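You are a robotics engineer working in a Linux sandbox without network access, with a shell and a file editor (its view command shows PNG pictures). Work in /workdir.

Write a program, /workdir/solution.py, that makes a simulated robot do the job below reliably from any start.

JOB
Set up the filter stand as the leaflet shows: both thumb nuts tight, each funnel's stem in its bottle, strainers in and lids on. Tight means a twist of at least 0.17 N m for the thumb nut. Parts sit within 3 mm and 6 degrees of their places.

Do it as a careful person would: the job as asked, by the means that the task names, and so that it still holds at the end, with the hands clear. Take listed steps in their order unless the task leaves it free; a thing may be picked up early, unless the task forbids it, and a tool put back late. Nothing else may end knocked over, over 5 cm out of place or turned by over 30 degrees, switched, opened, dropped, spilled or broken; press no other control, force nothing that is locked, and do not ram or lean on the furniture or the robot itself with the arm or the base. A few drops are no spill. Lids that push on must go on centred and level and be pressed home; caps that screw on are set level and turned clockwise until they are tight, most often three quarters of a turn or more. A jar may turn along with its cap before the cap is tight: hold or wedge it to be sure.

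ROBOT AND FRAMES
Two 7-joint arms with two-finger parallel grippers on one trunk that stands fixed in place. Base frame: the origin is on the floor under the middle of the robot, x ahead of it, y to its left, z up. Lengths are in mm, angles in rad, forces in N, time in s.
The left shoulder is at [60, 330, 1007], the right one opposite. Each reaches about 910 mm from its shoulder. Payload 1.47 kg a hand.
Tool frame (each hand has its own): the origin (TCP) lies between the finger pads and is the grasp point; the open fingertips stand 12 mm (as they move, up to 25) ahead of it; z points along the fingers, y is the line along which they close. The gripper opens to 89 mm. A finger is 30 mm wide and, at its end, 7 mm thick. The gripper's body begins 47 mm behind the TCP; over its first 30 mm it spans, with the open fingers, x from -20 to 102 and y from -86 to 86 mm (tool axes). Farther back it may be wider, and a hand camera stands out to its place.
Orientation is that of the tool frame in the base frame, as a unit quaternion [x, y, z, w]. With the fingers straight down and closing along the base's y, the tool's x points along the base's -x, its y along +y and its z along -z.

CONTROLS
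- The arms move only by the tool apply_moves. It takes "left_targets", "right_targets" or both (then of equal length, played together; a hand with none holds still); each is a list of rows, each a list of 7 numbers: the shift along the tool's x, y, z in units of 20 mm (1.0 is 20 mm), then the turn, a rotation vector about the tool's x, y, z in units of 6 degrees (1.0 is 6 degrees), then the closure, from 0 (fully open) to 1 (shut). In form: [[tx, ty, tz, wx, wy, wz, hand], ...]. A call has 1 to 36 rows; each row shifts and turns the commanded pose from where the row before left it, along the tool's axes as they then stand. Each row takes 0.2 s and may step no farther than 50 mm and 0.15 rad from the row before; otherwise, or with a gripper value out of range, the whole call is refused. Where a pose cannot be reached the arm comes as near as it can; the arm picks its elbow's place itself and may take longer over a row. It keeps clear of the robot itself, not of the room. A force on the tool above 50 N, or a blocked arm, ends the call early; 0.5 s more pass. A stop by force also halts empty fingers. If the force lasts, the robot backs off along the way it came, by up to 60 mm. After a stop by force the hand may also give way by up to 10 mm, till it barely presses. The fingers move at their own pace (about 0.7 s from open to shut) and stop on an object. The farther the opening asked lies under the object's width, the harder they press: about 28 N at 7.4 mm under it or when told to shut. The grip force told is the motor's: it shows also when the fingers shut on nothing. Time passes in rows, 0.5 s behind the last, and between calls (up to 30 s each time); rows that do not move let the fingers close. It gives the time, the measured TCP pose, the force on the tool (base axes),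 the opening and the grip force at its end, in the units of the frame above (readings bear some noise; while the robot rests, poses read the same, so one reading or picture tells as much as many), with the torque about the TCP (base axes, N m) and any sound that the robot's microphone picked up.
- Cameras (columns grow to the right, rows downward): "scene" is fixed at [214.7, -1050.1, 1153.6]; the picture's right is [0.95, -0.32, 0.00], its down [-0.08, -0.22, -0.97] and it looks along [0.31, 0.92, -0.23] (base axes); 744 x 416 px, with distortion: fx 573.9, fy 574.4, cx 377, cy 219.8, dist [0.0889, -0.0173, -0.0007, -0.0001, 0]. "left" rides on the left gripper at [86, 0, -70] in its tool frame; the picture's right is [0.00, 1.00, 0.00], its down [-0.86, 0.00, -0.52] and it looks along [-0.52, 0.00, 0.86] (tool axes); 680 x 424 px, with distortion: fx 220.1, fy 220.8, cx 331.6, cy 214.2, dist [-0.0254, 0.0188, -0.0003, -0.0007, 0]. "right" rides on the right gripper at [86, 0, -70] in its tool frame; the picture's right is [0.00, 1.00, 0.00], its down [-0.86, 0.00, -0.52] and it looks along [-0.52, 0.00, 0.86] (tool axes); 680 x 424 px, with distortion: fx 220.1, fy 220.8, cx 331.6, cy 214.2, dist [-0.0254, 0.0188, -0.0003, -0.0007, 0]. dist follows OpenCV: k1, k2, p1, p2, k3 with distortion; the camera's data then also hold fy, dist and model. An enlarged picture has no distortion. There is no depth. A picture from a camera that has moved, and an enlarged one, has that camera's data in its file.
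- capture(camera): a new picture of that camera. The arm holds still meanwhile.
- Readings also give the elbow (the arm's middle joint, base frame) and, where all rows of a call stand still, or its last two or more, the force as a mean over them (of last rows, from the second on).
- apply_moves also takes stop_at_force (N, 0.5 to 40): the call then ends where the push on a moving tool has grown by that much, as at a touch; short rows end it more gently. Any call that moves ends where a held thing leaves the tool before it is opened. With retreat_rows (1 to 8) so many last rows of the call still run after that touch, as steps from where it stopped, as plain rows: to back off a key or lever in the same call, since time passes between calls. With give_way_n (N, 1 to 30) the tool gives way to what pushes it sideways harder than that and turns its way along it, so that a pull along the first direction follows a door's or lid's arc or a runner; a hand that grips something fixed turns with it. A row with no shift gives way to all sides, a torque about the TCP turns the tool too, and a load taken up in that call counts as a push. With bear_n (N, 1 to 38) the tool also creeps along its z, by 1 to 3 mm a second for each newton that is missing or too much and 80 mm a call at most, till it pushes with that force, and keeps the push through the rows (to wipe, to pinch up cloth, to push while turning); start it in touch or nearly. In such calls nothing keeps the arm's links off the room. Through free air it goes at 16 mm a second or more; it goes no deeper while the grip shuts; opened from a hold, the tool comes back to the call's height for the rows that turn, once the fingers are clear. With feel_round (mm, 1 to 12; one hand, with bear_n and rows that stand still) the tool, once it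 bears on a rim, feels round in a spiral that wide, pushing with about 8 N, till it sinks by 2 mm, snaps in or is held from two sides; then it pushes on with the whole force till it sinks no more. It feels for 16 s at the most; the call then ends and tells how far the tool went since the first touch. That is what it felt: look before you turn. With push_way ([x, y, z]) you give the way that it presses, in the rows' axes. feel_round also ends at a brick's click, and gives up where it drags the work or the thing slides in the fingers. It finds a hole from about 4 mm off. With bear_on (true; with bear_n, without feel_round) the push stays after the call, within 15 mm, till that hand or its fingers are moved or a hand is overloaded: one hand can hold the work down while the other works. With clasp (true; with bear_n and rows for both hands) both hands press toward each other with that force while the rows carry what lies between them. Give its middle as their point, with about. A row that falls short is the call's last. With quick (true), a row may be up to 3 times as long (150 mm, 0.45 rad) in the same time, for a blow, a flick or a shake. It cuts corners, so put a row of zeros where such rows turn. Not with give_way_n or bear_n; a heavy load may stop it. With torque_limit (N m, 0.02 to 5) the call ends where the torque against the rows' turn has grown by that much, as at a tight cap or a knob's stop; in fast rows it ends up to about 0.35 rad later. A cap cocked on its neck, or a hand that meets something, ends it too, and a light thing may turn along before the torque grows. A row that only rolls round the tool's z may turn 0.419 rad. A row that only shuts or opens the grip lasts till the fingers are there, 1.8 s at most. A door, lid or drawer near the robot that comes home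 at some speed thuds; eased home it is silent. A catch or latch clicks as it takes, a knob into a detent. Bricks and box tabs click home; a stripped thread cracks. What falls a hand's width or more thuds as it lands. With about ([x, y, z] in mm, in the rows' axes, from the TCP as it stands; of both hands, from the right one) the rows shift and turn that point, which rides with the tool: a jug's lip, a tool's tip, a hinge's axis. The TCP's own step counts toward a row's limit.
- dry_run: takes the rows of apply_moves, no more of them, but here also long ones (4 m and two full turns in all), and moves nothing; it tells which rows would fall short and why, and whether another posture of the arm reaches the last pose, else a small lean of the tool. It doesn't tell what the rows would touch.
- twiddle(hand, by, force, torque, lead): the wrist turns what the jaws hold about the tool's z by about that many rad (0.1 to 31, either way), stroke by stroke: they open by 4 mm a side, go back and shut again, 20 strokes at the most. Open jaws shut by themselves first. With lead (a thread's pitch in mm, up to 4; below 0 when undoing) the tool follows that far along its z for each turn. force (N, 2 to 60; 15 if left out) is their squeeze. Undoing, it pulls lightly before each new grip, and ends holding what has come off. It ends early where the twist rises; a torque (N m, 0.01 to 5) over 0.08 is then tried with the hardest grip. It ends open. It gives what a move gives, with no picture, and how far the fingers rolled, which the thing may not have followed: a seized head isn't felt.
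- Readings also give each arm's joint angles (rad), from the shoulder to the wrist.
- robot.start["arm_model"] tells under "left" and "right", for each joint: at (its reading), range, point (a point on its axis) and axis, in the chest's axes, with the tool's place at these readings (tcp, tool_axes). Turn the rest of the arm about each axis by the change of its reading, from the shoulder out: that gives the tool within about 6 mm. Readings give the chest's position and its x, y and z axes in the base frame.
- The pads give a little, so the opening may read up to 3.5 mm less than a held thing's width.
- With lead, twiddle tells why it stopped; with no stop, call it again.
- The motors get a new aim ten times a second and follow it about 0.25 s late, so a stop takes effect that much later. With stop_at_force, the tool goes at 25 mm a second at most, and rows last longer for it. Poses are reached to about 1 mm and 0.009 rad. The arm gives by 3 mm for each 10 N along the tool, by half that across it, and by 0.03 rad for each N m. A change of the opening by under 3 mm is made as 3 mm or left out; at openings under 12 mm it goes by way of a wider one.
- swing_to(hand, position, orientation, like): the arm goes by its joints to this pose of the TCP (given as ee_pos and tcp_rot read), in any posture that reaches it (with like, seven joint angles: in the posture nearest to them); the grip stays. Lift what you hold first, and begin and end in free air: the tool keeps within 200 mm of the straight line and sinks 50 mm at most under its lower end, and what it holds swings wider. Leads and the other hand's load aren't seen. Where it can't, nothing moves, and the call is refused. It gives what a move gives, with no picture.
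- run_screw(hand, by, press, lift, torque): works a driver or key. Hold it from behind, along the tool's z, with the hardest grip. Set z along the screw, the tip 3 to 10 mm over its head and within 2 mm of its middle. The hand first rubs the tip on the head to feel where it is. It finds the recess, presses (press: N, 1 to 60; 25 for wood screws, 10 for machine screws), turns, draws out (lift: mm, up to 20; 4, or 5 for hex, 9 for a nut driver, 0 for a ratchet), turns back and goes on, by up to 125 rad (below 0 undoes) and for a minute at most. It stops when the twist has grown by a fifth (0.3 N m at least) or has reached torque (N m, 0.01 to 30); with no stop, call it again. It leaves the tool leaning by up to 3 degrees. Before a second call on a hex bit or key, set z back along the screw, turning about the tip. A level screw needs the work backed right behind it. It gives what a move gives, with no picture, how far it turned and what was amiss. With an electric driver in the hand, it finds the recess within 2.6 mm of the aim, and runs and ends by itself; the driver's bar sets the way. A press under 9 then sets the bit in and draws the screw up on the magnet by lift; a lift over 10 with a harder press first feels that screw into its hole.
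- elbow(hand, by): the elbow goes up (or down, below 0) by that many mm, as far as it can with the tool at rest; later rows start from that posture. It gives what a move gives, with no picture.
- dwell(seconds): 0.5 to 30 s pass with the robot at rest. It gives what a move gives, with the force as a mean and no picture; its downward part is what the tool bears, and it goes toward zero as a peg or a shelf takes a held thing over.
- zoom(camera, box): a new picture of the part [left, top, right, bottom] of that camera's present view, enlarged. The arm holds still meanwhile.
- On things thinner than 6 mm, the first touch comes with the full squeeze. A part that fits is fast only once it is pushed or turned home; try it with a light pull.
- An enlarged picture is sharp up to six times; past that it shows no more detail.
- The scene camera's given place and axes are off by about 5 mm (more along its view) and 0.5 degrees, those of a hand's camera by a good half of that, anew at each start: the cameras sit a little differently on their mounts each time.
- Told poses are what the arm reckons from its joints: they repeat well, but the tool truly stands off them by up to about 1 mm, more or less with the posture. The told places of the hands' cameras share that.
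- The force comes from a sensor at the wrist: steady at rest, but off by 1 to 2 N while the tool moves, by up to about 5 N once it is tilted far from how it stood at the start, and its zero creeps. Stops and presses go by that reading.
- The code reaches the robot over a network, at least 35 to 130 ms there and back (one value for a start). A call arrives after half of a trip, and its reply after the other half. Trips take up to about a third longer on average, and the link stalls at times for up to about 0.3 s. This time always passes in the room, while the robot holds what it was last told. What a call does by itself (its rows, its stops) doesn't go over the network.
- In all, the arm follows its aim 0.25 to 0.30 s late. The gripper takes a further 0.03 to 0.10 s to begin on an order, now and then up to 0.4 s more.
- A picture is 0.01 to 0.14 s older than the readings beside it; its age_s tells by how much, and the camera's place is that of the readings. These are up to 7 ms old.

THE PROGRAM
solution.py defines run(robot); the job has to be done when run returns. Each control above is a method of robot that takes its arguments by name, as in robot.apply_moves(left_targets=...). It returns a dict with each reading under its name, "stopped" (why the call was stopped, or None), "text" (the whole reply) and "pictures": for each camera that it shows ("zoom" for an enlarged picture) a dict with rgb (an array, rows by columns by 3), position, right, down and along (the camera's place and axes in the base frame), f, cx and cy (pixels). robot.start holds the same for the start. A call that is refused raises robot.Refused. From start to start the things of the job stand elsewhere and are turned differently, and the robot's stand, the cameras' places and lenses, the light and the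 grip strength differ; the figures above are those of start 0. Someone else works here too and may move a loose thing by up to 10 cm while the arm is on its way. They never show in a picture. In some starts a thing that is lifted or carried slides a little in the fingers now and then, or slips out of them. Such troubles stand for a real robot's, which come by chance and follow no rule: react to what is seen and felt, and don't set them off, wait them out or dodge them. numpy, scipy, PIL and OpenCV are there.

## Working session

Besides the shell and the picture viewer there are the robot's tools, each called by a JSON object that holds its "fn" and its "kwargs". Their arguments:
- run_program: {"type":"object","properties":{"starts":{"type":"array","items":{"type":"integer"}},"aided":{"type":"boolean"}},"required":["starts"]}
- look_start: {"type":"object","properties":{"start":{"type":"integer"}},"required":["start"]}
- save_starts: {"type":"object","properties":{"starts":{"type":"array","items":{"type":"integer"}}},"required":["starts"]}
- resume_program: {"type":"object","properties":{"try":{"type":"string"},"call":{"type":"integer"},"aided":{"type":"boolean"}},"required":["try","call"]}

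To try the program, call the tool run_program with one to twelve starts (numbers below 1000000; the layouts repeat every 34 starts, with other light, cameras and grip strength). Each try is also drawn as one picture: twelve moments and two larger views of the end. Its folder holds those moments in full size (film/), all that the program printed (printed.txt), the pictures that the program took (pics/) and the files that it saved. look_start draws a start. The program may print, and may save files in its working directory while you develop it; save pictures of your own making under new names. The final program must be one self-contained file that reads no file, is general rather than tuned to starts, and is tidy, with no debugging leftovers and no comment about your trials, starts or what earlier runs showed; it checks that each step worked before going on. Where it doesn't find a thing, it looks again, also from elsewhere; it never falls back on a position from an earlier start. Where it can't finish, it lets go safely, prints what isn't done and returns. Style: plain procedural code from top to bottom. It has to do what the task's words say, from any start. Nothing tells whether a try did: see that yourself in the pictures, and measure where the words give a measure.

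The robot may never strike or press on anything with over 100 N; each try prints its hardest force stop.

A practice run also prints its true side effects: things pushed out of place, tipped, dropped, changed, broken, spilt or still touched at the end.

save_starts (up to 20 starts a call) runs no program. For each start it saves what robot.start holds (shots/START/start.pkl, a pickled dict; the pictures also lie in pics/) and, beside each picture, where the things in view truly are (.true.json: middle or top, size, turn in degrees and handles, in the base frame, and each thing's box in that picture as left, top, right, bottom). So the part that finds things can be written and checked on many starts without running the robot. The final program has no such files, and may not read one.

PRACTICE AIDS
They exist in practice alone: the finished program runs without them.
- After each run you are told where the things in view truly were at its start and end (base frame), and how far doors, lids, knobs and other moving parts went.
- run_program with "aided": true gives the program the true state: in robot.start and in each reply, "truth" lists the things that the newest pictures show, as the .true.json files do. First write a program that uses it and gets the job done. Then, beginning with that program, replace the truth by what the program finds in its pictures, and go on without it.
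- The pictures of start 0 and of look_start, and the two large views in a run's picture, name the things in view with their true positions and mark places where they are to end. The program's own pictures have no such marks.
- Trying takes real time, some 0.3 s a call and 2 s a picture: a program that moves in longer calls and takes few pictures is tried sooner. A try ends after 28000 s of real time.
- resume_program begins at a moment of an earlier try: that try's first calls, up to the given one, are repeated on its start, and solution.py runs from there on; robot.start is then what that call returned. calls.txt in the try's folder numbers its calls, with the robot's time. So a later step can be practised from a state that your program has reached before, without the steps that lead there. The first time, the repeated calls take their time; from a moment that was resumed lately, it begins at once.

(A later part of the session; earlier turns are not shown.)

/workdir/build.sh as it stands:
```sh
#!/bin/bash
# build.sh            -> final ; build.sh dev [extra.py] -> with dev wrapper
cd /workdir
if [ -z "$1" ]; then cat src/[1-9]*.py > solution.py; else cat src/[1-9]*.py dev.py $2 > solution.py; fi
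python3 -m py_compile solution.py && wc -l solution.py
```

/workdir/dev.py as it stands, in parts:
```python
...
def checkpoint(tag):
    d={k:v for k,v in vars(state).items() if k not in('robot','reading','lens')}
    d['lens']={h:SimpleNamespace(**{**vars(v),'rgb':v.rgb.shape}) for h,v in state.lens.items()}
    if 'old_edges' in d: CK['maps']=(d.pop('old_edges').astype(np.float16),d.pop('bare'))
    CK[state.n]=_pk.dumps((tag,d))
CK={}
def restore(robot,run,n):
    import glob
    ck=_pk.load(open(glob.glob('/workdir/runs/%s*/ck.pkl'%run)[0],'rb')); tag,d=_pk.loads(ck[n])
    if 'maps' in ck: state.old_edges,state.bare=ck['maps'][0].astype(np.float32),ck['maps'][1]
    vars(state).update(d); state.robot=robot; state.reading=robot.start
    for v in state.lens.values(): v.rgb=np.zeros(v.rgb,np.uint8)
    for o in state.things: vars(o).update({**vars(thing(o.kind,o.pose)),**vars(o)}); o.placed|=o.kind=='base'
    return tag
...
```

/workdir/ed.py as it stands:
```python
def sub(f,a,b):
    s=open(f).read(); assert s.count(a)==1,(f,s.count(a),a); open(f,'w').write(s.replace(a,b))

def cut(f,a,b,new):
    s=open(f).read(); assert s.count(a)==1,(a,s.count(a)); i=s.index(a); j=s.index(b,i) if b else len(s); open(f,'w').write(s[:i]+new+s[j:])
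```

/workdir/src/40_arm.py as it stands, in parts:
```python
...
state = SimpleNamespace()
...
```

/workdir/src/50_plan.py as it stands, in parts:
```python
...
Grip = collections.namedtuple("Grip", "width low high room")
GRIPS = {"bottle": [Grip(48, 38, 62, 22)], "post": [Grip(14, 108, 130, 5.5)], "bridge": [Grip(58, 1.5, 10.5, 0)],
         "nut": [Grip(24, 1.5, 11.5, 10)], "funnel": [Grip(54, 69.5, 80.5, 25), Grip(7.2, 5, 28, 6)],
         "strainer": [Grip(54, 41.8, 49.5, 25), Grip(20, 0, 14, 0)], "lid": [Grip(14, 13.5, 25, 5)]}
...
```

```bash
cd /workdir; cat src/80_job.py src/90_run.py; cat x4.py x5.py xq.py st.sh sf.py
```

```text
# ---------------------------------------------------------------- moving a part to its place

# Where to aim, try by try, toward the camera's side and across. The camera can't tell how a post's foot swings its way.
ASIDES = ((0, 0), (0, 0), (1, 0), (-1, 0), (0, 1), (0, -1), (2, 0), (-2, 0), (0, 2), (0, -2))
POST_ASIDES = [(0, 0)] + [(sign * 1.3 * i, 0) for i in range(1, 8) for sign in (1, -1)]


def placed_at(kind, side):
    return next(item for item in all_of(kind) if item.placed and item.side == side)


def seen_loose(hand, part):
    """Looks at a part that is about to be taken."""
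    return refit(part, look_at(hand, part.kind, part.pose), loose_freedoms(part.kind, part.pose))


def seat_of(kind, side):
    """Where a part belongs, going by the part on which it rests."""
    base = all_of("base")[0].pose
    if kind in ("bottle", "post"):
        return base @ frame((side * BOTTLE_X, 0, 18) if kind == "bottle" else (side * POST_X, 0, 6))
    if kind in ("bridge", "nut"):
        studs = [carry(placed_at("post", end).pose, (0, 0, 170)) for end in (-1, 1)]
        x, y, _ = studs[1] - studs[0]
        if kind == "nut":
            return upright(*studs[(side + 1) // 2][:2], TABLE + 164.5, yaw_of(base))
        return upright(*(studs[0] + studs[1])[:2] / 2, TABLE + 152.5, np.arctan2(y, x))
    if kind == "funnel":
        bridge = all_of("bridge")[0].pose
        holes = carry(bridge, [(-BOTTLE_X, 0, 0), (BOTTLE_X, 0, 0)])
        hole = holes[norm(holes - seat_of("bottle", side)[:3, 3]).argmin()]
        return upright(*hole[:2], TABLE + 96.5, yaw_of(base))
    under = placed_at("funnel" if kind == "strainer" else "strainer", side)
    return upright(*carry(under.pose, (0, 0, height_of(under.kind)))[:2],
                   TABLE + (138.3 if kind == "strainer" else 183.2), yaw_of(base))


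def look_at_seat(hand, kind, side):
    """Measures anew the part on which a part is to rest."""
    seat = seat_of(kind, side)
    if kind in ("bridge", "nut"):
        posts = all_of("post") if kind == "bridge" else [placed_at("post", side)]
        under = min(posts, key=lambda post: norm(carry(post.pose, (0, 0, 170)) - carry(tool_of(hand), (86, 0, 0))))
        view = close_up(hand, carry(under.pose, [(0, 0, 150), (0, 0, 170)]), 14)
        freedoms, pivot = [free(4, 4), free(9, 9)], None
    else:
        below = {"bottle": "base", "post": "base", "funnel": "bridge", "strainer": "funnel", "lid": "strainer"}[kind]
        under = placed_at(below, side) if COUNTS[below] == 2 else all_of(below)[0]
        pivot = np.r_[seat[:2, 3], under.pose[2, 3] + height_of(below)]
        view = close_up(hand, pivot + 40 * np.array([(1, 0, 0), (-1, 0, 0), (0, 1, 0), (0, -1, 0)]))
        yaw = 0.6 * (COUNTS[below] == 1)
        freedoms = [free(3, 3, yaw=yaw), free(10, 10, yaw=6 * yaw)]
    if not refit(under, view, freedoms, pivot):
        all_of("base")[0].lost = True
        raise Trouble(f"the place for the {kind} is not seen")


def approach(part, seat):
    """Takes a hand over a part, again if the part shows elsewhere; gives the hand, its hold, and the move's end.

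    From here on the part counts as lost until it is held, so that it is sought anew after any trouble.
    """
    for _ in range(4):
        part.stood, part.lost = part.pose, True
        choice, pick, place, rest = plan_move(part, seat)
        hand, part.grip, hold = *choice[:2], inverse(part.pose) @ pick
        part.failed.append(choice)
        state.closure[hand] = closure_for(part.grip.width + 16)
        travel(hand, within_reach(hand, lifted(pick, rise_over(part, pick) + 25), 633))
        seen = seen_loose(hand, part)
        off = inverse(pick) @ part.pose @ hold
        if seen and norm(off[:3, 3]) < 7 and norm(turn_of(off)) < 6 * DEG:
            return hand, hold, place, rest
        if not seen:
            break
        part.failed.pop()
    raise Trouble(f"the {part.kind} is not where it was seen")


def take(hand, part, hold):
    """Lowers the open fingers round a part and shuts them on it."""
    kind, width, pick = part.kind, part.grip.width, part.pose @ hold
    slide(hand, lifted(pick, rise_over(part, pick) + 6))
    if drive(hand, steps_to(state.aim[hand], pick, 5) + [pick], stop_at_force=6):
        if (tool_of(hand) - pick)[2, 3] > 3:
            raise Trouble(f"the fingers met something on their way to the {kind}")
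        slide(hand, lifted(tool_of(hand), 1.5))
    elif seen_loose(hand, part) and norm(((part.pose @ hold) - tool_of(hand))[:2, 3]) > 0.7:
        settle(hand, part.pose @ hold, tolerance=0.7)
    set_opening(hand, width + 3, *[width - 9] * 3)
    if abs(width_of(hand) - width + 1) > 3.5:
        raise Trouble(f"the fingers did not shut on the {kind}")
    part.in_hand = inverse(tool_of(hand)) @ part.pose
    part.in_hand = shifted(part.in_hand, (0, -carry(part.in_hand, (0, 0, part.grip.low + 6))[1], 0))
    part.lost, part.taken_at, state.held[hand] = False, tool_of(hand), part


def look_in_hand(hand, part):
    """Measures how a part sits in the fingers."""
    tool = tool_of(hand)
    part.pose = tool @ part.in_hand
    freedoms = [free(2, 1.5, 2, 1, 2, 1 * (part.kind == "bridge"), tool), free(8, 2, 12, 2, 14, 2, tool)]
    if part.kind == "post":
        along = upright(0, 0, 0, heading_of(tool))
        freedoms = [free(0, 1.5, 3, 1, axes=along), free(6, 2, 12, 2, axes=along)]
    if not refit(part, look_at(hand, part.kind, part.pose, 10), freedoms, carry(tool, (0, 0, 12))):
        raise Trouble(f"the {part.kind} is not seen in the fingers")
    part.in_hand = inverse(tool) @ part.pose


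def tool_at_seat(part, side, near):
    """The tool's pose that puts the held part in its seat, turned as nearly like the given pose as may be."""
    seat = seat_of(part.kind, side)
    turn = wrap(yaw_of(near @ part.in_hand) - yaw_of(seat))
    step = {"post": np.pi / 2, "bridge": np.pi}.get(part.kind)
    return seat @ frame(turn=(np.round(turn / step) * step if step else turn) * UP) @ inverse(part.in_hand)


def hover_over(hand, kind, place):
    """The tool's pose over a place from which the camera sees the seat past the held part."""
    aside = np.zeros(3)
    if kind == "bridge":
        aside = place[:3, 1] * np.copysign(50, place[:3, 1] @ (shoulder(hand) - place[:3, 3]))
    elif kind not in ("bottle", "post") and place[2, 0] > 0:
        aside = -70 * place[:3, 2] * (1, 1, 0)
    return within_reach(hand, shifted(place, aside + (ENTRY[kind] + 26) * UP), 633)


def insert(hand, part, side, place):
    """Takes a held part to its seat and lowers it in; where it lands too high, tries again, then ever farther aside."""
    kind, entry = part.kind, ENTRY[part.kind]
    for number, aside in enumerate(POST_ASIDES if kind == "post" else ASIDES):
        if number < 2 or number % 5 == 0:
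            travel(hand, hover_over(hand, kind, place))
            look_in_hand(hand, part)
            look_at_seat(hand, kind, side)
            place = tool_at_seat(part, side, place)
        aim = shifted(place, carry(upright(0, 0, 0, heading_of(place)), (*aside, 0)))
        if norm((aim - state.aim[hand])[:2, 3]) > 15:
            slide(hand, shifted(aim, (entry + 20) * UP))
        settle(hand, shifted(aim, (entry + 4) * UP), part.in_hand[:3, 3])
        low = 5.5 if kind == "nut" else -4
        near = shifted(aim, min(entry, 20) * UP)
        poses = steps_to(state.aim[hand], near, 5 if entry > 30 else 2) + steps_to(near, shifted(aim, low * UP), 2)
        drive(hand, poses + poses[-1:], stop_at_force=6 if kind == "nut" else 8)
        part.pose = tool_of(hand) @ part.in_hand
        if (tool_of(hand) - place)[2, 3] < {"nut": entry - 1.8, "post": 6}.get(kind, 2.8):
            return
        slide(hand, shifted(tool_of(hand), ((place - tool_of(hand))[2, 3] + entry + 5) * UP), 8)
    raise Trouble(f"the {kind} does not go into its place")


def let_go(hand, part):
    """Opens the fingers without moving the part, and draws them up clear of it."""
    slide(hand, tool_of(hand))
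    state.held[hand] = None
    set_opening(hand, *[part.grip.width + 9] * 3)
    slide(hand, lifted(state.aim[hand], rise_over(part, state.aim[hand]) + 6), 10)


def set_down(hand, part, place):
    """Lowers a held part until it touches, at about this pose of the tool, and lets go of it."""
    part.pose = place @ part.in_hand
    travel(hand, within_reach(hand, shifted(place, (draw_out(part) + 10) * UP), 633))
    drive(hand, steps_to(state.aim[hand], shifted(place, -10 * UP), 3), stop_at_force=4)
    part.pose = tool_of(hand) @ part.in_hand
    let_go(hand, part)


def look_back(hand, part, seat):
    """Measures a part that was let go in its seat; it counts as lost if it does not show there."""
    slide(hand, within_reach(hand, shifted(state.aim[hand], 20 * UP), 633))
    part.pose = upright(*part.pose[:2, 3], seat[2, 3], yaw_of(part.pose))
    freedoms = [free(2, 2, yaw=0.5 * (part.kind == "bridge")), free(5, 5, 8, 6, 6, 2 * (part.kind == "bridge"))]
    if part.kind == "post":
        freedoms = [free(4, 4)]
    part.lost = not refit(part, look_at(hand, part.kind, part.pose), freedoms)


def sits_well(part, seat):
    x, y, z = (part.pose - seat)[:3, 3]
    return not part.lost and np.hypot(x, y) < 5 and -6 < z < 3 and lean_of(part.pose) < 4 * DEG


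def round_stud(start, axis, step, sink=0.0):
    """The poses of one clockwise stroke about an upright axis."""
    shares = np.linspace(0, 1, int(np.ceil(2 * STROKE / step)) + 1)
    return [shifted(turned(start, -2 * STROKE * t * UP, axis), -t * sink * UP) for t in shares]


def screw_down(hand, nut):
    """Swings the hand about the stud: lightly holding the nut until it drags, then firmly until it is tight."""
    width, start, state.held[hand] = nut.grip.width, tool_of(hand), None
    axis = (start @ nut.in_hand)[:3, 3]
    lowest, sink = start[2, 3] - (axis[2] - TABLE - 164.5) + 1, PITCH * STROKE / np.pi
    dragged = 0
    for _ in range(40):
        set_opening(hand, *[width - 1.5] * 2)
        glide(hand, round_stud(start, axis, 0.14, sink)[1:])
        twist = twist_of(hand)
        set_opening(hand, *[width + 9] * 2)
        dragged = dragged + 1 if twist - twist_of(hand) > 0.035 else 0
        start = shifted(start, -min(sink, start[2, 3] - lowest) * UP)
        glide(hand, round_stud(start, axis, 0.14)[::-1])
        if dragged == 2:
            break
    for _ in range(4):
        idle, hardest = twist_of(hand), 0.0
        set_opening(hand, width + 3, *[width - 9] * 3)
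        for pose in round_stud(start, axis, 0.04)[1:]:
            glide(hand, [pose])
            hardest = max(hardest, twist_of(hand) - idle)
            if hardest > 0.27:
                break
        if hardest > 0.21:
            nut.tight = True
            return
        set_opening(hand, *[width + 9] * 2)
        glide(hand, round_stud(start, axis, 0.14)[::-1])
    raise Trouble("the nut does not come tight")


def move_on(part, side):
    """One move of a part: into its seat, where a nut is then screwed tight, or to a rest on the way there."""
    seat = seat_of(part.kind, side)
    on_stud = part.kind == "nut" and norm((part.pose - seat)[:3, 3] * (2, 2, 1)) < 12
    hand, hold, place, rest = approach(part, part.pose if on_stud else seat)
    take(hand, part, hold)
    if not on_stud:
        slide(hand, shifted(state.aim[hand], draw_out(part) * UP), 10)
        if rest is not None:
            set_down(hand, part, place)
            part.pose, part.failed = rest, []
            return
        insert(hand, part, side, place)
    if part.kind == "nut":
        screw_down(hand, part)
    let_go(hand, part)
    look_back(hand, part, seat_of(part.kind, side))


def free_hand(hand):
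    """Puts back what a hand holds, or draws its open fingers up."""
    part = state.held[hand]
    if part:
        try:
            set_down(hand, part, part.taken_at)
        except Trouble as trouble:
            print(f"Putting the {part.kind} back: {trouble}.")
            part.pose, part.lost, state.held[hand] = tool_of(hand) @ part.in_hand, True, None
    if tool_of(hand)[2, 3] < TABLE + 280:
        set_opening(hand, *[max(width_of(hand), 88.8 * (1 - state.closure[hand])) + 6] * 2)
        drive(hand, steps_to(state.aim[hand], within_reach(hand, lifted(state.aim[hand], 60), 633), 10))


def mount(kind, side):
    """Puts a part of this kind in its place, with new tries where a step fails."""
    base, loose = all_of("base")[0], [item for item in all_of(kind) if not item.placed]
    part = min(loose, key=lambda item: norm((item.pose - seat_of(kind, side))[:2, 3]))
    for _ in range(10):
        try:
            if base.lost and not search_for(base) or part.lost and not search_for(part, [seat_of(kind, side)]):
                break
            if (part.tight or kind != "nut") and sits_well(part, seat_of(kind, side)):
                part.placed, part.side = True, side
                return
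            move_on(part, side)
        except Trouble as trouble:
            print(f"With a {kind}: {trouble}.")
            free_hand(state.busy)
    raise Trouble(f"a {kind} could not be put in its place")

# ---------------------------------------------------------------- the job

def begin(robot):
    start = robot.start
    state.robot, state.reading, state.model = robot, start, start["arm_model"]
    state.chest = np.array(start["chest position"], float)
    state.aim = {hand: tool_of(hand) for hand in HANDS}
    state.closure, state.held = dict.fromkeys(HANDS, 0.0), dict.fromkeys(HANDS)
    state.correction, state.calibrated = {hand: np.eye(4) for hand in HANDS}, set()
    state.lens = {hand: make_view(start["pictures"][hand], np.eye(4)) for hand in HANDS}
    state.mount = {hand: inverse(tool_of(hand)) @ state.lens[hand].told for hand in HANDS}
    state.things, state.busy, state.surveyed = [], "right", False


def run(robot):
    begin(robot)
    steps = [(kind, order) for kind in ("bottle", "post", "bridge", "nut", "funnel", "strainer", "lid")
             for order in (1, -1)[:COUNTS[kind]]]
    try:
        survey()
        far = 1 if all_of("base")[0].pose[0, 0] > 0 else -1
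        while steps:
            mount(steps[0][0], steps[0][1] * far)
            steps.pop(0)
        print("The filter stand is set up.")
    except Trouble as trouble:
        print(f"Stopped: {trouble}. Not done: {', '.join(kind for kind, _ in steps)}.")
    try:
        if state.busy:
            park(state.busy)
    except Trouble as trouble:
        print(f"Drawing back: {trouble}.")

# resume from a drop dataset run: search what moved, then do the job (with xq.py: no screwing)
DATA={'021_start24':326,'021_start25':234,'021_start26':229,'021_start27':215,'022_start28':204,'022_start29':157,'022_start30':168,'022_start23':177}
def run(robot):
    try:
        def near(r):
            tag,d=_pk.loads(_pk.load(open('/workdir/runs/%s/ck.pkl'%r,'rb'))[DATA[r]]); return abs(float(open('/workdir/runs/%s/calls.txt'%r).read().strip().split('\n')[-1].split()[1])-robot.start['time'])
        r=min(DATA,key=near); restore(robot,r,DATA[r]); _print('from',r)
        _,EX=_pk.load(open('/workdir/runs/%s/log.pkl'%r,'rb')); B=EX['survey'][:16]
        for a,b in zip(EX['lost'],B): b.pose=b.told@inverse(a.told)@a.pose; b.rgb=cv2.imdecode(b.rgb,1)
        colour,edges=from_above(B,TABLE); before=EX.get('before',EX['dropped'])
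        areas,_=ndimage.label((abs(edges) < 0.3) & (colour != 0).any(axis=2) & (colour.min(axis=2) > -0.6)); state.bare=areas==np.bincount(areas[areas>0]).argmax()
        state.old_edges=np.max([abs(from_above([without(view, before)], TABLE + 10)[1]) for view in B], axis=0)
        T=[(NAMES[t['name']],np.array(t['centre']),t['tilt']) for t in EX['truth'] if t['name'] in NAMES]; del EX,B
        _print([(k,c.astype(int).tolist(),t) for k,c,t in T if t>3])
        for o in state.things: o.failed=[]
        if r.startswith('022') or r=='021_start24':
            for o in state.things: o.lost=o.kind in ENTRY and not any(k==o.kind and t<20 and norm(c[:2]-o.pose[:2,3])<12 for k,c,t in T)
            for o in list(state.things):
                if o.lost:
                    if not search_for(o): o.pose=shifted(o.pose,(0,0,-900))
        checkpoint(('job',))
        far = 1 if all_of("base")[0].pose[0, 0] > 0 else -1
        for kind in ("bottle", "post", "bridge", "nut", "funnel", "strainer", "lid"):
            for order in (1, -1)[:COUNTS[kind]]:
                try: mount(kind,order*far)
                except Trouble as t: print('FAILED',t); return
        park(state.busy); print('done')
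    finally: dump()

def run(robot):
    try:
        _print(restore(robot,*RESUME))
        for o in state.things: o.failed=[]
        far = 1 if all_of("base")[0].pose[0, 0] > 0 else -1
        for kind in ("bottle", "post", "bridge", "nut", "funnel", "strainer", "lid"):
            for order in (1, -1)[:COUNTS[kind]]:
                if any(o.placed and o.side==order*far for o in all_of(kind)): continue
                try: mount(kind,order*far)
                except Trouble as t: print('FAILED',t); return
            if kind==UNTIL: break
        park(state.busy); print('done')
    finally: dump()

# quick scan: no screwing
def screw_down(hand,nut): state.held[hand]=None; nut.tight=True
_sw=sits_well
def sits_well(part,seat): return part.kind=='nut' or _sw(part,seat)
_lb=look_back
def look_back(hand,part,seat):
    if part.kind=='nut': part.pose=shifted(seat,8*UP)
    else: _lb(hand,part,seat)
#!/bin/bash
# st.sh run [from-regex] [to-regex] : compact trace
f=$(ls -d /workdir/runs/$1* | head -1)/trace.txt
sed -n "/${2:-.}/,/${3:-ZZZZ}/p" $f | sed 's/ T \[[^]]*\]//; s/; the commanded pose.*//; s/  */ /g' | cut -c1-${W:-200}
# sf.py run cols scale idx...  (idx 'r12' = raw)
from lib import *
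import sys
LOG,_=load(sys.argv[1]); ims=[]
for a in sys.argv[4:]:
    e=LOG[int(a.lstrip('r'))]
    ims.append(draw(e['views'][-1],[] if a[0]=='r' else [(e['kind'],e['result'][0],e['others'])],float(sys.argv[3]),'%s %s %.2f'%(a,e['kind'],e['result'][1])))
sheet(ims,int(sys.argv[2]))
```

```bash
cd /workdir; python3 - <<'E'
from ed import *
sub('dev.py',"    CK[state.n]=_pk.dumps((tag,d))","""    cp={id(o):SimpleNamespace(**{**vars(o),'failed':[],'grip':tuple(getattr(o,'grip',()))}) for o in state.things}
    d['things']=list(cp.values()); d['held']={h:o and cp[id(o)] for h,o in state.held.items()}
    CK[state.n]=_pk.dumps((tag,d))""")
sub('dev.py',"o.placed|=o.kind=='base'","o.placed|=o.kind=='base'; o.grip=Grip(*o.grip) if len(getattr(o,'grip',()))==4 else GRIPS.get(o.kind,[None])[0]")
E
W=220 ./st.sh 025 | cut -c1-200 | head -120; ls runs/025*; ls runs
```

```text
===== funnel 1 @447 real 1 cpu 0 rss 97
== search @447 funnel [761.08 44.3 740. ] r[0. 0. 0.]
 #448 628s travel l 7 [660.6, -25.4, 1059.9] F [-1.3, -0.4, -0.9] w 88.8 0.1 Ey 199 J [ 1. 0.5 -0.6 1.4 0.2 0.9 0.2] 
 #450 629s travel l 2 [660.7, -25.3, 1059.8] F [-1.3, -0.4, -0.9] w 88.8 0.2 Ey 199 J [ 1. 0.5 -0.6 1.4 0.2 0.9 0.2] 
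 #451 630s swing l 0 [660.2, 113.8, 1060.3] F [-1.3, -0.7, -0.7] w 88.8 0.0 Ey 282 J [ 0.5 0.2 -0.2 1.7 -0.1 0.7 0.2] 
 #452 632s travel l 2 [659.9, 114.8, 1059.9] F [-0.9, -0.5, -0.8] w 88.8 0.1 Ey 283 J [ 0.5 0.2 -0.2 1.7 -0.1 0.7 0.2] 
 match0 @453 funnel [761. 44.] s 0.31 (array([756., 38., 757.]), 70) 3s
!! found funnel [756. 38. 757.] lean 70
 grip left w 7 tilt 80 along 0 head -114 120 from [774.7 71.58 743.3 ] r[ 71.56 42.2 -101.26] rest [779.32 246.53 743.3 ] r[-72.17 41.67 102.11] 3.0s
 #454 640s travel l 2 [659.8, 114.9, 1059.8] F [-1.2, -0.7, -0.8] w 23.7 0.0 Ey 283 J [ 0.5 0.2 -0.2 1.7 -0.1 0.8 0.2] 
 #455 642s swing l 0 [719.3, 118.7, 1007.7] F [-1.0, -0.5, -0.4] w 23.7 0.1 Ey 246 J [ 0.5 0.5 -0.3 1.3 0.3 1. -0.8] 
 #456 644s swing l 0 [743.6, 68.3, 949.2] F [-0.7, -0.2, 0.0] w 23.7 0.1 Ey 214 J [ 0.6 0.9 -0.5 0.9 0.7 1.2 -1.9] 
 #457 646s travel l 6 [743.9, 67.7, 849.8] F [-0.6, -0.5, -0.5] w 23.7 0.1 Ey 203 J [ 0.6 1. -0.5 1.1 0.7 1. -2. ] 
 fit1 @458 seen_loose funnel [771.01 68.81 743.3 ] r[ 71.54 42.23 -101.22] d [-3.7 -2.8 0. ] s 0.38 w 0.28
 fit2 @458 seen_loose funnel [770.91 68.49 742.93] r[ 70.88 41.7 -101.69] d [-3.8 -3.1 -0.4] s 0.47 w 0.36
 #459 647s take l 2 [745.2, 63.2, 831.5] F [-0.9, -0.1, 0.0] w 23.7 0.1 Ey 200 J [ 0.6 1. -0.5 1.1 0.8 1. -2. ] 
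 #460 651s take l 14 [759.2, 56.6, 771.1] F [-0.7, -0.1, 0.1] w 23.7 0.1 Ey 201 J [ 0.5 1.2 -0.4 0.9 0.8 1. -2. ] 
 fit3 @461 seen_loose funnel [771.22 69.31 742.93] r[ 70.9 41.68 -101.72] d [0.3 0.8 0. ] s 0.49 w 0.37
 fit4 @461 seen_loose funnel [771.12 69.33 743.33] r[ 70.93 41.73 -101.67] d [0.2 0.8 0.4] s 0.50 w 0.39
 #462 652s settle l 2 [760.0, 57.5, 770.8] F [-0.4, 0.0, 0.0] w 23.7 0.0 Ey 202 J [ 0.5 1.2 -0.4 0.9 0.8 1. -2. ] 
 #463 653s settle l 2 [759.1, 57.7, 770.8] F [-0.3, -0.8, 1.2] w 23.7 0.2 Ey 201 J [ 0.5 1.2 -0.4 1. 0.8 0.9 -2. ] 
 #464 655s set_opening l 4 [758.7, 58.2, 770.4] F [-0.5, 0.0, -0.1] w 7.8 27.7 Ey 201 J [ 0.5 1.2 -0.4 1. 0.8 1. -2. ] 
 #465 656s move_on l 3 [758.8, 57.6, 787.7] F [-1.0, -0.1, -0.4] w 7.8 28.0 Ey 203 J [ 0.5 1.1 -0.4 1. 0.7 1. -2. ] 
 #466 658s travel l 7 [754.0, 60.3, 916.0] F [-0.7, -0.1, -0.6] w 7.8 27.7 Ey 214 J [ 0.5 1. -0.5 0.9 0.7 1.2 -1.9] 
 #467 661s swing l 0 [765.9, 130.1, 916.9] F [-0.7, 0.0, -0.7] w 7.8 28.0 Ey 235 J [ 0.5 0.9 -0.5 1. 0.7 1.2 -0.7] 
 #468 663s swing l 0 [770.1, 199.5, 916.6] F [-0.7, -0.4, -0.5] w 7.8 27.8 Ey 259 J [ 0.4 0.9 -0.5 1. 0.7 1.2 0.5] 
 #469 665s swing l 0 [766.5, 268.6, 916.4] F [-0.7, -0.3, -0.5] w 7.8 28.1 Ey 282 J [ 0.3 0.8 -0.5 1.1 0.7 1.2 1.8] 
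 #470 667s travel l 6 [766.3, 268.9, 824.4] F [-0.8, -0.5, -0.6] w 7.8 28.2 Ey 277 J [ 0.3 0.9 -0.5 1.2 0.8 1. 1.7] 
 #471 670s set_down l 13 [766.7, 268.5, 797.5] F [-0.8, -0.6, -0.2] w 7.8 28.1 Ey 277 J [ 0.3 1. -0.4 1.2 0.8 1. 1.7] ["stopped in row 11 (left hand): the force on the tool changed by as much as was a
 #472 671s let_go l 2 [766.7, 268.4, 797.5] F [-0.8, -0.6, -0.7] w 7.8 27.9 Ey 277 J [ 0.3 1. -0.4 1.2 0.8 1. 1.7] 
 #473 672s set_opening l 3 [766.8, 268.4, 797.5] F [-0.8, -0.5, -0.4] w 15.9 0.2 Ey 277 J [ 0.3 1. -0.4 1.2 0.8 1. 1.7] 
 #474 674s let_go l 5 [766.7, 268.9, 829.7] F [-0.8, -0.2, -0.6] w 15.9 0.1 Ey 279 J [ 0.3 0.9 -0.5 1.2 0.8 1. 1.7] 
 grip left w 54 tilt 48 along 0 head 120 -94 from [779.32 246.53 743.3 ] r[-72.17 41.67 102.11] rest None 0.9s
 #475 677s travel l 8 [734.5, 322.9, 847.4] F [-0.7, -0.4, -0.3] w 69.9 0.0 Ey 297 J [ 0.2 0.8 -0.4 1.4 0.8 1. 1.6] 
 fit5 @476 seen_loose funnel [780.84 242.03 743.3 ] r[-71.56 42.21 101.25] d [ 1.5 -4.5 0. ] s 0.31 w 0.27
 fit6 @476 seen_loose funnel [784.83 233.95 741.35] r[-71.45 42.73 101.35] d [ 5.5 -12.6 -1.9] s 0.64 w 0.49
 grip left w 54 tilt 40 along 0 head 119 -94 from [784.83 233.95 741.35] r[-71.45 42.73 101.35] rest None 0.9s
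 #477 680s travel l 3 [742.1, 312.1, 846.0] F [-1.2, -0.1, -0.6] w 69.9 0.0 Ey 311 J [ 0.2 0.8 -0.4 1.4 0.9 1. 1.4] 
 fit7 @478 seen_loose funnel [785.29 233.69 741.35] r[-71.49 42.69 101.41] d [ 0.5 -0.3 0. ] s 0.61 w 0.46
 fit8 @478 seen_loose funnel [785.19 233.94 741.53] r[-71.48 42.64 101.42] d [ 0.4 -0. 0.2] s 0.64 w 0.48
 #479 681s take l 2 [742.3, 312.7, 826.5] F [-0.9, 0.0, -0.5] w 69.9 0.2 Ey 312 J [ 0.2 0.8 -0.4 1.4 1. 1. 1.4] 
 #480 684s take l 11 [742.2, 311.3, 777.2] F [-0.6, -0.6, -0.2] w 69.9 0.0 Ey 308 J [ 0.2 0.9 -0.4 1.4 1. 0.9 1.3] 
 fit9 @481 seen_loose funnel [785.77 232.8 741.35] r[-71.39 42.78 101.27] d [ 0.5 -0.9 -0. ] s 0.37 w 0.29
 fit10 @481 seen_loose funnel [785.79 233.66 741.97] r[-71.72 42.65 101.43] d [ 0.5 -0. 0.6] s 0.56 w 0.45
 #482 686s set_opening l 4 [742.9, 311.8, 777.4] F [-1.0, -0.3, -0.3] w 52.2 27.3 Ey 308 J [ 0.2 0.9 -0.4 1.4 1. 0.9 1.4] 
 #483 688s move_on l 3 [742.5, 311.2, 794.9] F [-0.6, -0.2, -0.5] w 52.2 27.6 Ey 307 J [ 0.2 0.9 -0.4 1.4 1. 0.9 1.4] 
 #484 691s travel l 11 [742.1, 311.8, 1035.5] F [-0.6, -0.3, -0.5] w 52.2 27.4 Ey 322 J [ 0.1 0.6 -0.4 1.2 0.8 1.3 1.7] 
 #485 693s swing l 0 [724.9, 217.6, 1034.7] F [-0.7, 0.0, -0.5] w 52.2 27.2 Ey 299 J [ 0.3 0.6 -0.4 1.2 0.8 1.3 0.6] 
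 #486 695s swing l 0 [694.7, 127.9, 1034.5] F [-0.3, 0.2, -0.1] w 52.2 27.0 Ey 266 J [ 0.4 0.6 -0.5 1.2 0.9 1.4 -0.6] 
 #487 698s swing l 0 [654.0, 44.6, 1036.4] F [-0.4, 0.3, -0.1] w 52.2 27.2 Ey 252 J [ 0.5 0.6 -0.4 1.3 0.9 1.4 -1.7] 
 #488 699s travel l 3 [653.4, 44.7, 1025.8] F [-0.4, 0.4, -0.4] w 52.2 26.7 Ey 252 J [ 0.5 0.6 -0.4 1.3 0.9 1.4 -1.7] 
 fit11 @489 look_in_hand funnel [654.58 41.47 930.4 ] r[ 0.08 -0.31 -94.32] d [1. 0.4 0.5] s 0.49 w 0.39
 fit12 @489 look_in_hand funnel [654.56 41.45 930.41] r[ 0.06 -0.31 -94.36] d [1. 0.3 0.5] s 0.49 w 0.39
 inhand [-0.52 -1.01 -1.06] [-0.04 0.42 0. ]
 fit13 @490 look_at_seat bridge [648.93 -42.67 892.5 ] r[ -0. -0. -94.3] d [ 1.7 -2.6 0. ] s 0.63 w 0.46
 fit14 @490 look_at_seat bridge [648.93 -42.67 892.5 ] r[ -0. -0. -94.29] d [ 1.7 -2.6 0. ] s 0.63 w 0.46
 #491 701s insert l 3 [650.4, -3.6, 1018.8] F [-0.3, 0.4, -0.1] w 52.2 26.9 Ey 236 J [ 0.6 0.6 -0.4 1.2 0.9 1.3 -1.6] 
 #492 702s settle l 2 [650.7, -2.9, 1003.6] F [-0.6, 0.2, -0.1] w 52.2 27.1 Ey 236 J [ 0.6 0.6 -0.4 1.3 0.9 1.3 -1.7] 
 #493 703s settle l 2 [650.8, -2.9, 1003.8] F [-0.6, 0.2, -0.2] w 52.2 27.5 Ey 236 J [ 0.6 0.6 -0.4 1.3 0.9 1.3 -1.7] 
 #494 704s settle l 2 [651.0, -4.3, 1004.0] F [-0.4, -0.2, 0.0] w 52.2 27.4 Ey 231 J [ 0.6 0.6 -0.4 1.3 1. 1.3 -1.7] 
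 #495 709s insert l 24 [651.1, -3.6, 933.8] F [-0.7, 0.5, 6.2] w 52.2 27.7 Ey 225 J [ 0.6 0.7 -0.4 1.4 1. 1.2 -1.8] 
 depth [ 0.58 -0.62 1.92]
 #496 710s let_go l 2 [651.0, -3.3, 934.4] F [-0.5, 0.1, -0.3] w 52.2 27.4 Ey 227 J [ 0.6 0.7 -0.4 1.4 1. 1.2 -1.8] 
 #497 712s set_opening l 3 [650.9, -3.3, 934.4] F [-0.6, 0.1, -0.3] w 63.3 0.0 Ey 227 J [ 0.6 0.7 -0.4 1.4 1. 1.2 -1.8] 
 #498 713s let_go l 3 [651.6, -2.7, 954.1] F [-0.2, 0.5, 0.0] w 63.3 0.1 Ey 229 J [ 0.6 0.6 -0.4 1.4 1. 1.2 -1.8] 
 #499 714s look_back l 2 [651.5, -2.7, 973.6] F [-0.2, 0.2, 0.1] w 63.3 0.0 Ey 232 J [ 0.6 0.6 -0.4 1.3 1. 1.2 -1.7] 
 fit15 @500 look_back funnel [652.07 -6.48 836.5 ] r[ -0. -0. -94.75] d [-0.1 0.9 0. ] s 0.43 w 0.34
 fit16 @500 look_back funnel [651.9 -7.8 837.97] r[ -0.78 -0.67 -94.75] d [-0.3 -0.4 1.5] s 0.61 w 0.48
===== funnel -1 @500 real 80 cpu 11 rss 163
calls.txt
ck.pkl
film
film.png
log.pkl
pics
printed.txt
solution.py
trace.txt
003_start2
004_start2
005_start2
006_start5
007_start5
008_start0
008_start1
008_start10
008_start12
008_start16
008_start3
008_start32
008_start33
009_start23
010_start23
011_start1
011_start39
012_start1
012_start39
013_start1
014_start1
015_start1
016_start1
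017_start0
017_start1
017_start2
017_start3
017_start4
017_start6
017_start7
017_start8
018_start11
018_start13
018_start14
018_start15
018_start4
018_start9
019_start17
019_start18
019_start19
019_start20
019_start21
019_start22
020_start15
021_start24
021_start25
021_start26
021_start27
022_start23
022_start28
022_start29
022_start30
022_start31
023_start25
024_start25
025_start25
```

```bash
cd /workdir; ./build.sh dev
```

```text
1690 solution.py
```

{"fn": "run_program", "kwargs": {"starts": [44,46,50,65]}}

```text
start 44: the program ran to its end; ended at 1094 s after 637 calls; force stops 0; side effects: none; picture: runs/026_start44/film.png
truly, at the start (base frame, mm): filter stand base middle [617.0, 200.0, 752.0], turned 176.0 degrees; funnel bridge middle [422.0, 21.0, 755.0], turned -83.0 degrees; square post middle [665.0, -75.0, 831.0], turned -52.0 degrees; catch bottle middle [703.0, 73.0, 786.0], turned -146.0 degrees; plastic funnel middle [783.0, 375.0, 781.0], turned 132.0 degrees; cone strainer middle [572.0, 534.0, 765.0], turned 134.0 degrees; strainer lid middle [457.0, 367.0, 754.0], turned 73.0 degrees; square post middle [702.0, -122.0, 831.0], turned -52.0 degrees; catch bottle middle [499.0, -169.0, 786.0], turned 8.0 degrees; plastic funnel middle [556.0, 64.0, 781.0], turned -27.0 degrees; cone strainer middle [567.0, 324.0, 803.0], turned -87.0 degrees; strainer lid middle [425.0, 278.0, 754.0], turned -98.0 degrees; thumb nut middle [628.0, -104.0, 772.0], turned -52.0 degrees; thumb nut middle [665.0, -151.0, 772.0], turned -52.0 degrees; funnel rack middle [605.0, 366.0, 779.0], turned -87.0 degrees; post block middle [667.0, -112.0, 756.0], turned -52.0 degrees
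truly, at the end (base frame, mm): filter stand base middle [617.0, 200.0, 752.0], turned 175.0 degrees; funnel bridge middle [617.0, 200.0, 899.0], turned -4.0 degrees; square post middle [704.0, 193.0, 831.0], turned -5.0 degrees; catch bottle middle [653.0, 197.0, 804.0], turned -91.0 degrees; plastic funnel middle [582.0, 202.0, 878.0], turned 129.0 degrees; cone strainer middle [582.0, 202.0, 904.0], turned 161.0 degrees; strainer lid middle [582.0, 201.0, 938.0], turned 39.0 degrees; square post middle [529.0, 207.0, 831.0], turned -7.0 degrees; catch bottle middle [582.0, 203.0, 804.0], turned 48.0 degrees; plastic funnel middle [654.0, 196.0, 878.0], turned 38.0 degrees; cone strainer middle [654.0, 196.0, 904.0], turned -92.0 degrees; strainer lid middle [655.0, 196.0, 938.0], turned -27.0 degrees; thumb nut middle [704.0, 193.0, 911.0], turned 16.0 degrees; thumb nut middle [529.0, 207.0, 911.0], turned 12.0 degrees; tube connector middle [420.0, -363.0, 746.0], turned 180.0 degrees; amber feed bottle middle [625.0, -435.0, 795.0], turned -90.0 degrees
@633 The filter stand is set up.

start 46: the program ran to its end; ended at 1033 s after 624 calls; force stops 0; side effects: none; picture: runs/026_start46/film.png
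truly, at the start (base frame, mm): filter stand base middle [714.0, -12.0, 752.0], turned -107.0 degrees; funnel bridge middle [508.0, -176.0, 746.0], turned -150.0 degrees; square post middle [736.0, -219.0, 831.0], turned -93.0 degrees; catch bottle middle [555.0, -406.0, 786.0], turned 131.0 degrees; plastic funnel middle [655.0, 386.0, 781.0], turned 35.0 degrees; cone strainer middle [611.0, 239.0, 803.0], turned -90.0 degrees; strainer lid middle [520.0, 269.0, 754.0], turned 166.0 degrees; square post middle [733.0, -279.0, 831.0], turned -93.0 degrees; catch bottle middle [683.0, -364.0, 786.0], turned 89.0 degrees; plastic funnel middle [691.0, 160.0, 791.0], turned -90.0 degrees; cone strainer middle [531.0, 374.0, 765.0], turned -179.0 degrees; strainer lid middle [468.0, 107.0, 754.0], turned -25.0 degrees; thumb nut middle [690.0, -217.0, 772.0], turned -93.0 degrees; thumb nut middle [686.0, -277.0, 772.0], turned -93.0 degrees; post block middle [713.0, -248.0, 756.0], turned -93.0 degrees; tube connector middle [507.0, -491.0, 746.0], turned 180.0 degrees
truly, at the end (base frame, mm): filter stand base middle [714.0, -12.0, 752.0], turned -107.0 degrees; funnel bridge middle [714.0, -12.0, 899.0], turned -107.0 degrees; square post middle [740.0, 71.0, 831.0], turned -18.0 degrees; catch bottle middle [704.0, -47.0, 804.0], turned -171.0 degrees; plastic funnel middle [704.0, -45.0, 878.0], turned -88.0 degrees; cone strainer middle [725.0, 21.0, 904.0], turned -122.0 degrees; strainer lid middle [705.0, -46.0, 938.0], turned 164.0 degrees; square post middle [688.0, -96.0, 831.0], turned -19.0 degrees; catch bottle middle [724.0, 22.0, 804.0], turned 73.0 degrees; plastic funnel middle [725.0, 22.0, 878.0], turned -47.0 degrees; cone strainer middle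 [704.0, -45.0, 904.0], turned 58.0 degrees; strainer lid middle [726.0, 21.0, 938.0], turned -72.0 degrees; thumb nut middle [740.0, 71.0, 911.0], turned -1.0 degrees; thumb nut middle [688.0, -96.0, 911.0], turned -38.0 degrees; tube connector middle [470.0, -513.0, 746.0], turned 180.0 degrees; tube connector middle [507.0, -491.0, 746.0], turned 180.0 degrees
@46 With a bottle: the bottle is not where it was seen.
@62 found bottle [ 618. -302.  787.] lean 0
@623 The filter stand is set up.

start 50: the program ran to its end; ended at 140 s after 103 calls; force stops 0; side effects: none; picture: runs/026_start50/film.png
truly, at the start (base frame, mm): filter stand base middle [686.0, -59.0, 752.0], turned 80.0 degrees; funnel bridge middle [425.0, -13.0, 756.0], turned -91.0 degrees; square post middle [727.0, -220.0, 831.0], turned -87.0 degrees; catch bottle middle [556.0, -172.0, 786.0], turned -107.0 degrees; plastic funnel middle [777.0, 319.0, 781.0], turned -9.0 degrees; cone strainer middle [481.0, 237.0, 765.0], turned -125.0 degrees; strainer lid middle [539.0, 341.0, 754.0], turned -1.0 degrees; square post middle [730.0, -280.0, 831.0], turned -87.0 degrees; catch bottle middle [584.0, -307.0, 786.0], turned -43.0 degrees; plastic funnel middle [650.0, 160.0, 791.0], turned -90.0 degrees; cone strainer middle [732.0, 168.0, 765.0], turned -175.0 degrees; strainer lid middle [385.0, 245.0, 754.0], turned 21.0 degrees; thumb nut middle [680.0, -222.0, 772.0], turned -87.0 degrees; thumb nut middle [683.0, -282.0, 772.0], turned -87.0 degrees; funnel rack middle [610.0, 200.0, 779.0], turned -90.0 degrees; bridge rest middle [415.0, -74.0, 745.0], turned -84.0 degrees
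truly, at the end (base frame, mm): filter stand base middle [686.0, -59.0, 752.0], turned 80.0 degrees; funnel bridge middle [425.0, -13.0, 756.0], turned -91.0 degrees; square post middle [727.0, -220.0, 831.0], turned -87.0 degrees; catch bottle middle [523.0, -249.0, 764.0], turned 157.0 degrees; plastic funnel middle [777.0, 319.0, 781.0], turned -9.0 degrees; cone strainer middle [481.0, 237.0, 765.0], turned -125.0 degrees; strainer lid middle [539.0, 341.0, 754.0], turned -1.0 degrees; square post middle [730.0, -280.0, 831.0], turned -87.0 degrees; catch bottle middle [584.0, -307.0, 786.0], turned -43.0 degrees; plastic funnel middle [650.0, 160.0, 791.0], turned -90.0 degrees; cone strainer middle [732.0, 168.0, 765.0], turned -175.0 degrees; strainer lid middle [385.0, 245.0, 754.0], turned 21.0 degrees; thumb nut middle [680.0, -222.0, 772.0], turned -87.0 degrees; thumb nut middle [683.0, -282.0, 772.0], turned -87.0 degrees; tube connector middle [457.0, -491.0, 746.0], turned 180.0 degrees; tube connector middle [420.0, -513.0, 746.0], turned 180.0 degrees
@52 With a bottle: the bottle is out of the fingers.
@68 found bottle [ 522. -249.  764.] lean 90
@68 With a bottle: no grip reaches the bottle and its place.
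@72 found bottle [ 522. -249.  761.] lean 88
@72 With a bottle: no grip reaches the bottle and its place.
@76 found bottle [ 522. -249.  761.] lean 89
@76 With a bottle: no grip reaches the bottle and its place.
@80 found bottle [ 522. -249.  761.] lean 89
@80 With a bottle: no grip reaches the bottle and its place.
@84 found bottle [ 522. -249.  761.] lean 89
@84 With a bottle: no grip reaches the bottle and its place.
@88 found bottle [ 522. -249.  761.] lean 89
@88 With a bottle: no grip reaches the bottle and its place.
@92 found bottle [ 522. -249.  761.] lean 89
@92 With a bottle: no grip reaches the bottle and its place.
@96 found bottle [ 522. -249.  761.] lean 88
@96 With a bottle: no grip reaches the bottle and its place.
@100 found bottle [ 522. -249.  762.] lean 88
@100 With a bottle: no grip reaches the bottle and its place.
@100 Stopped: a bottle could not be put in its place. Not done: bottle, bottle, post, post, bridge, nut, nut, funnel, funnel, strainer, strainer, lid, lid.

start 65: the program ran to its end; ended at 1182 s after 693 calls; force stops 0; side effects: none; picture: runs/026_start65/film.png
truly, at the start (base frame, mm): filter stand base middle [679.0, -25.0, 752.0], turned -11.0 degrees; funnel bridge middle [498.0, -53.0, 756.0], turned -86.0 degrees; square post middle [737.0, -240.0, 831.0], turned -71.0 degrees; catch bottle middle [473.0, -219.0, 786.0], turned 11.0 degrees; plastic funnel middle [716.0, 123.0, 781.0], turned 89.0 degrees; cone strainer middle [488.0, 272.0, 765.0], turned -114.0 degrees; strainer lid middle [640.0, 107.0, 754.0], turned -1.0 degrees; square post middle [757.0, -297.0, 831.0], turned -71.0 degrees; catch bottle middle [571.0, -348.0, 786.0], turned -47.0 degrees; plastic funnel middle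 [700.0, 210.0, 791.0], turned -90.0 degrees; cone strainer middle [809.0, 323.0, 765.0], turned 74.0 degrees; strainer lid middle [472.0, 108.0, 754.0], turned -21.0 degrees; thumb nut middle [693.0, -255.0, 772.0], turned -71.0 degrees; thumb nut middle [712.0, -312.0, 772.0], turned -71.0 degrees; bridge rest middle [498.0, -53.0, 745.0], turned -86.0 degrees; tube connector middle [507.0, -441.0, 746.0], turned 180.0 degrees
truly, at the end (base frame, mm): filter stand base middle [678.0, -25.0, 752.0], turned -11.0 degrees; funnel bridge middle [679.0, -24.0, 899.0], turned 169.0 degrees; square post middle [765.0, -41.0, 831.0], turned -11.0 degrees; catch bottle middle [715.0, -32.0, 804.0], turned -30.0 degrees; plastic funnel middle [716.0, -30.0, 878.0], turned 154.0 degrees; cone strainer middle [644.0, -16.0, 904.0], turned -139.0 degrees; strainer lid middle [717.0, -28.0, 938.0], turned 18.0 degrees; square post middle [592.0, -8.0, 831.0], turned -103.0 degrees; catch bottle middle [644.0, -18.0, 804.0], turned -13.0 degrees; plastic funnel middle [644.0, -17.0, 878.0], turned -85.0 degrees; cone strainer middle [716.0, -29.0, 904.0], turned 49.0 degrees; strainer lid middle [645.0, -15.0, 938.0], turned -61.0 degrees; thumb nut middle [765.0, -41.0, 911.0], turned -7.0 degrees; thumb nut middle [592.0, -8.0, 911.0], turned -1.0 degrees; tube connector middle [470.0, -463.0, 746.0], turned 180.0 degrees; tube connector middle [507.0, -441.0, 746.0], turned 180.0 degrees
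@689 The filter stand is set up.
```

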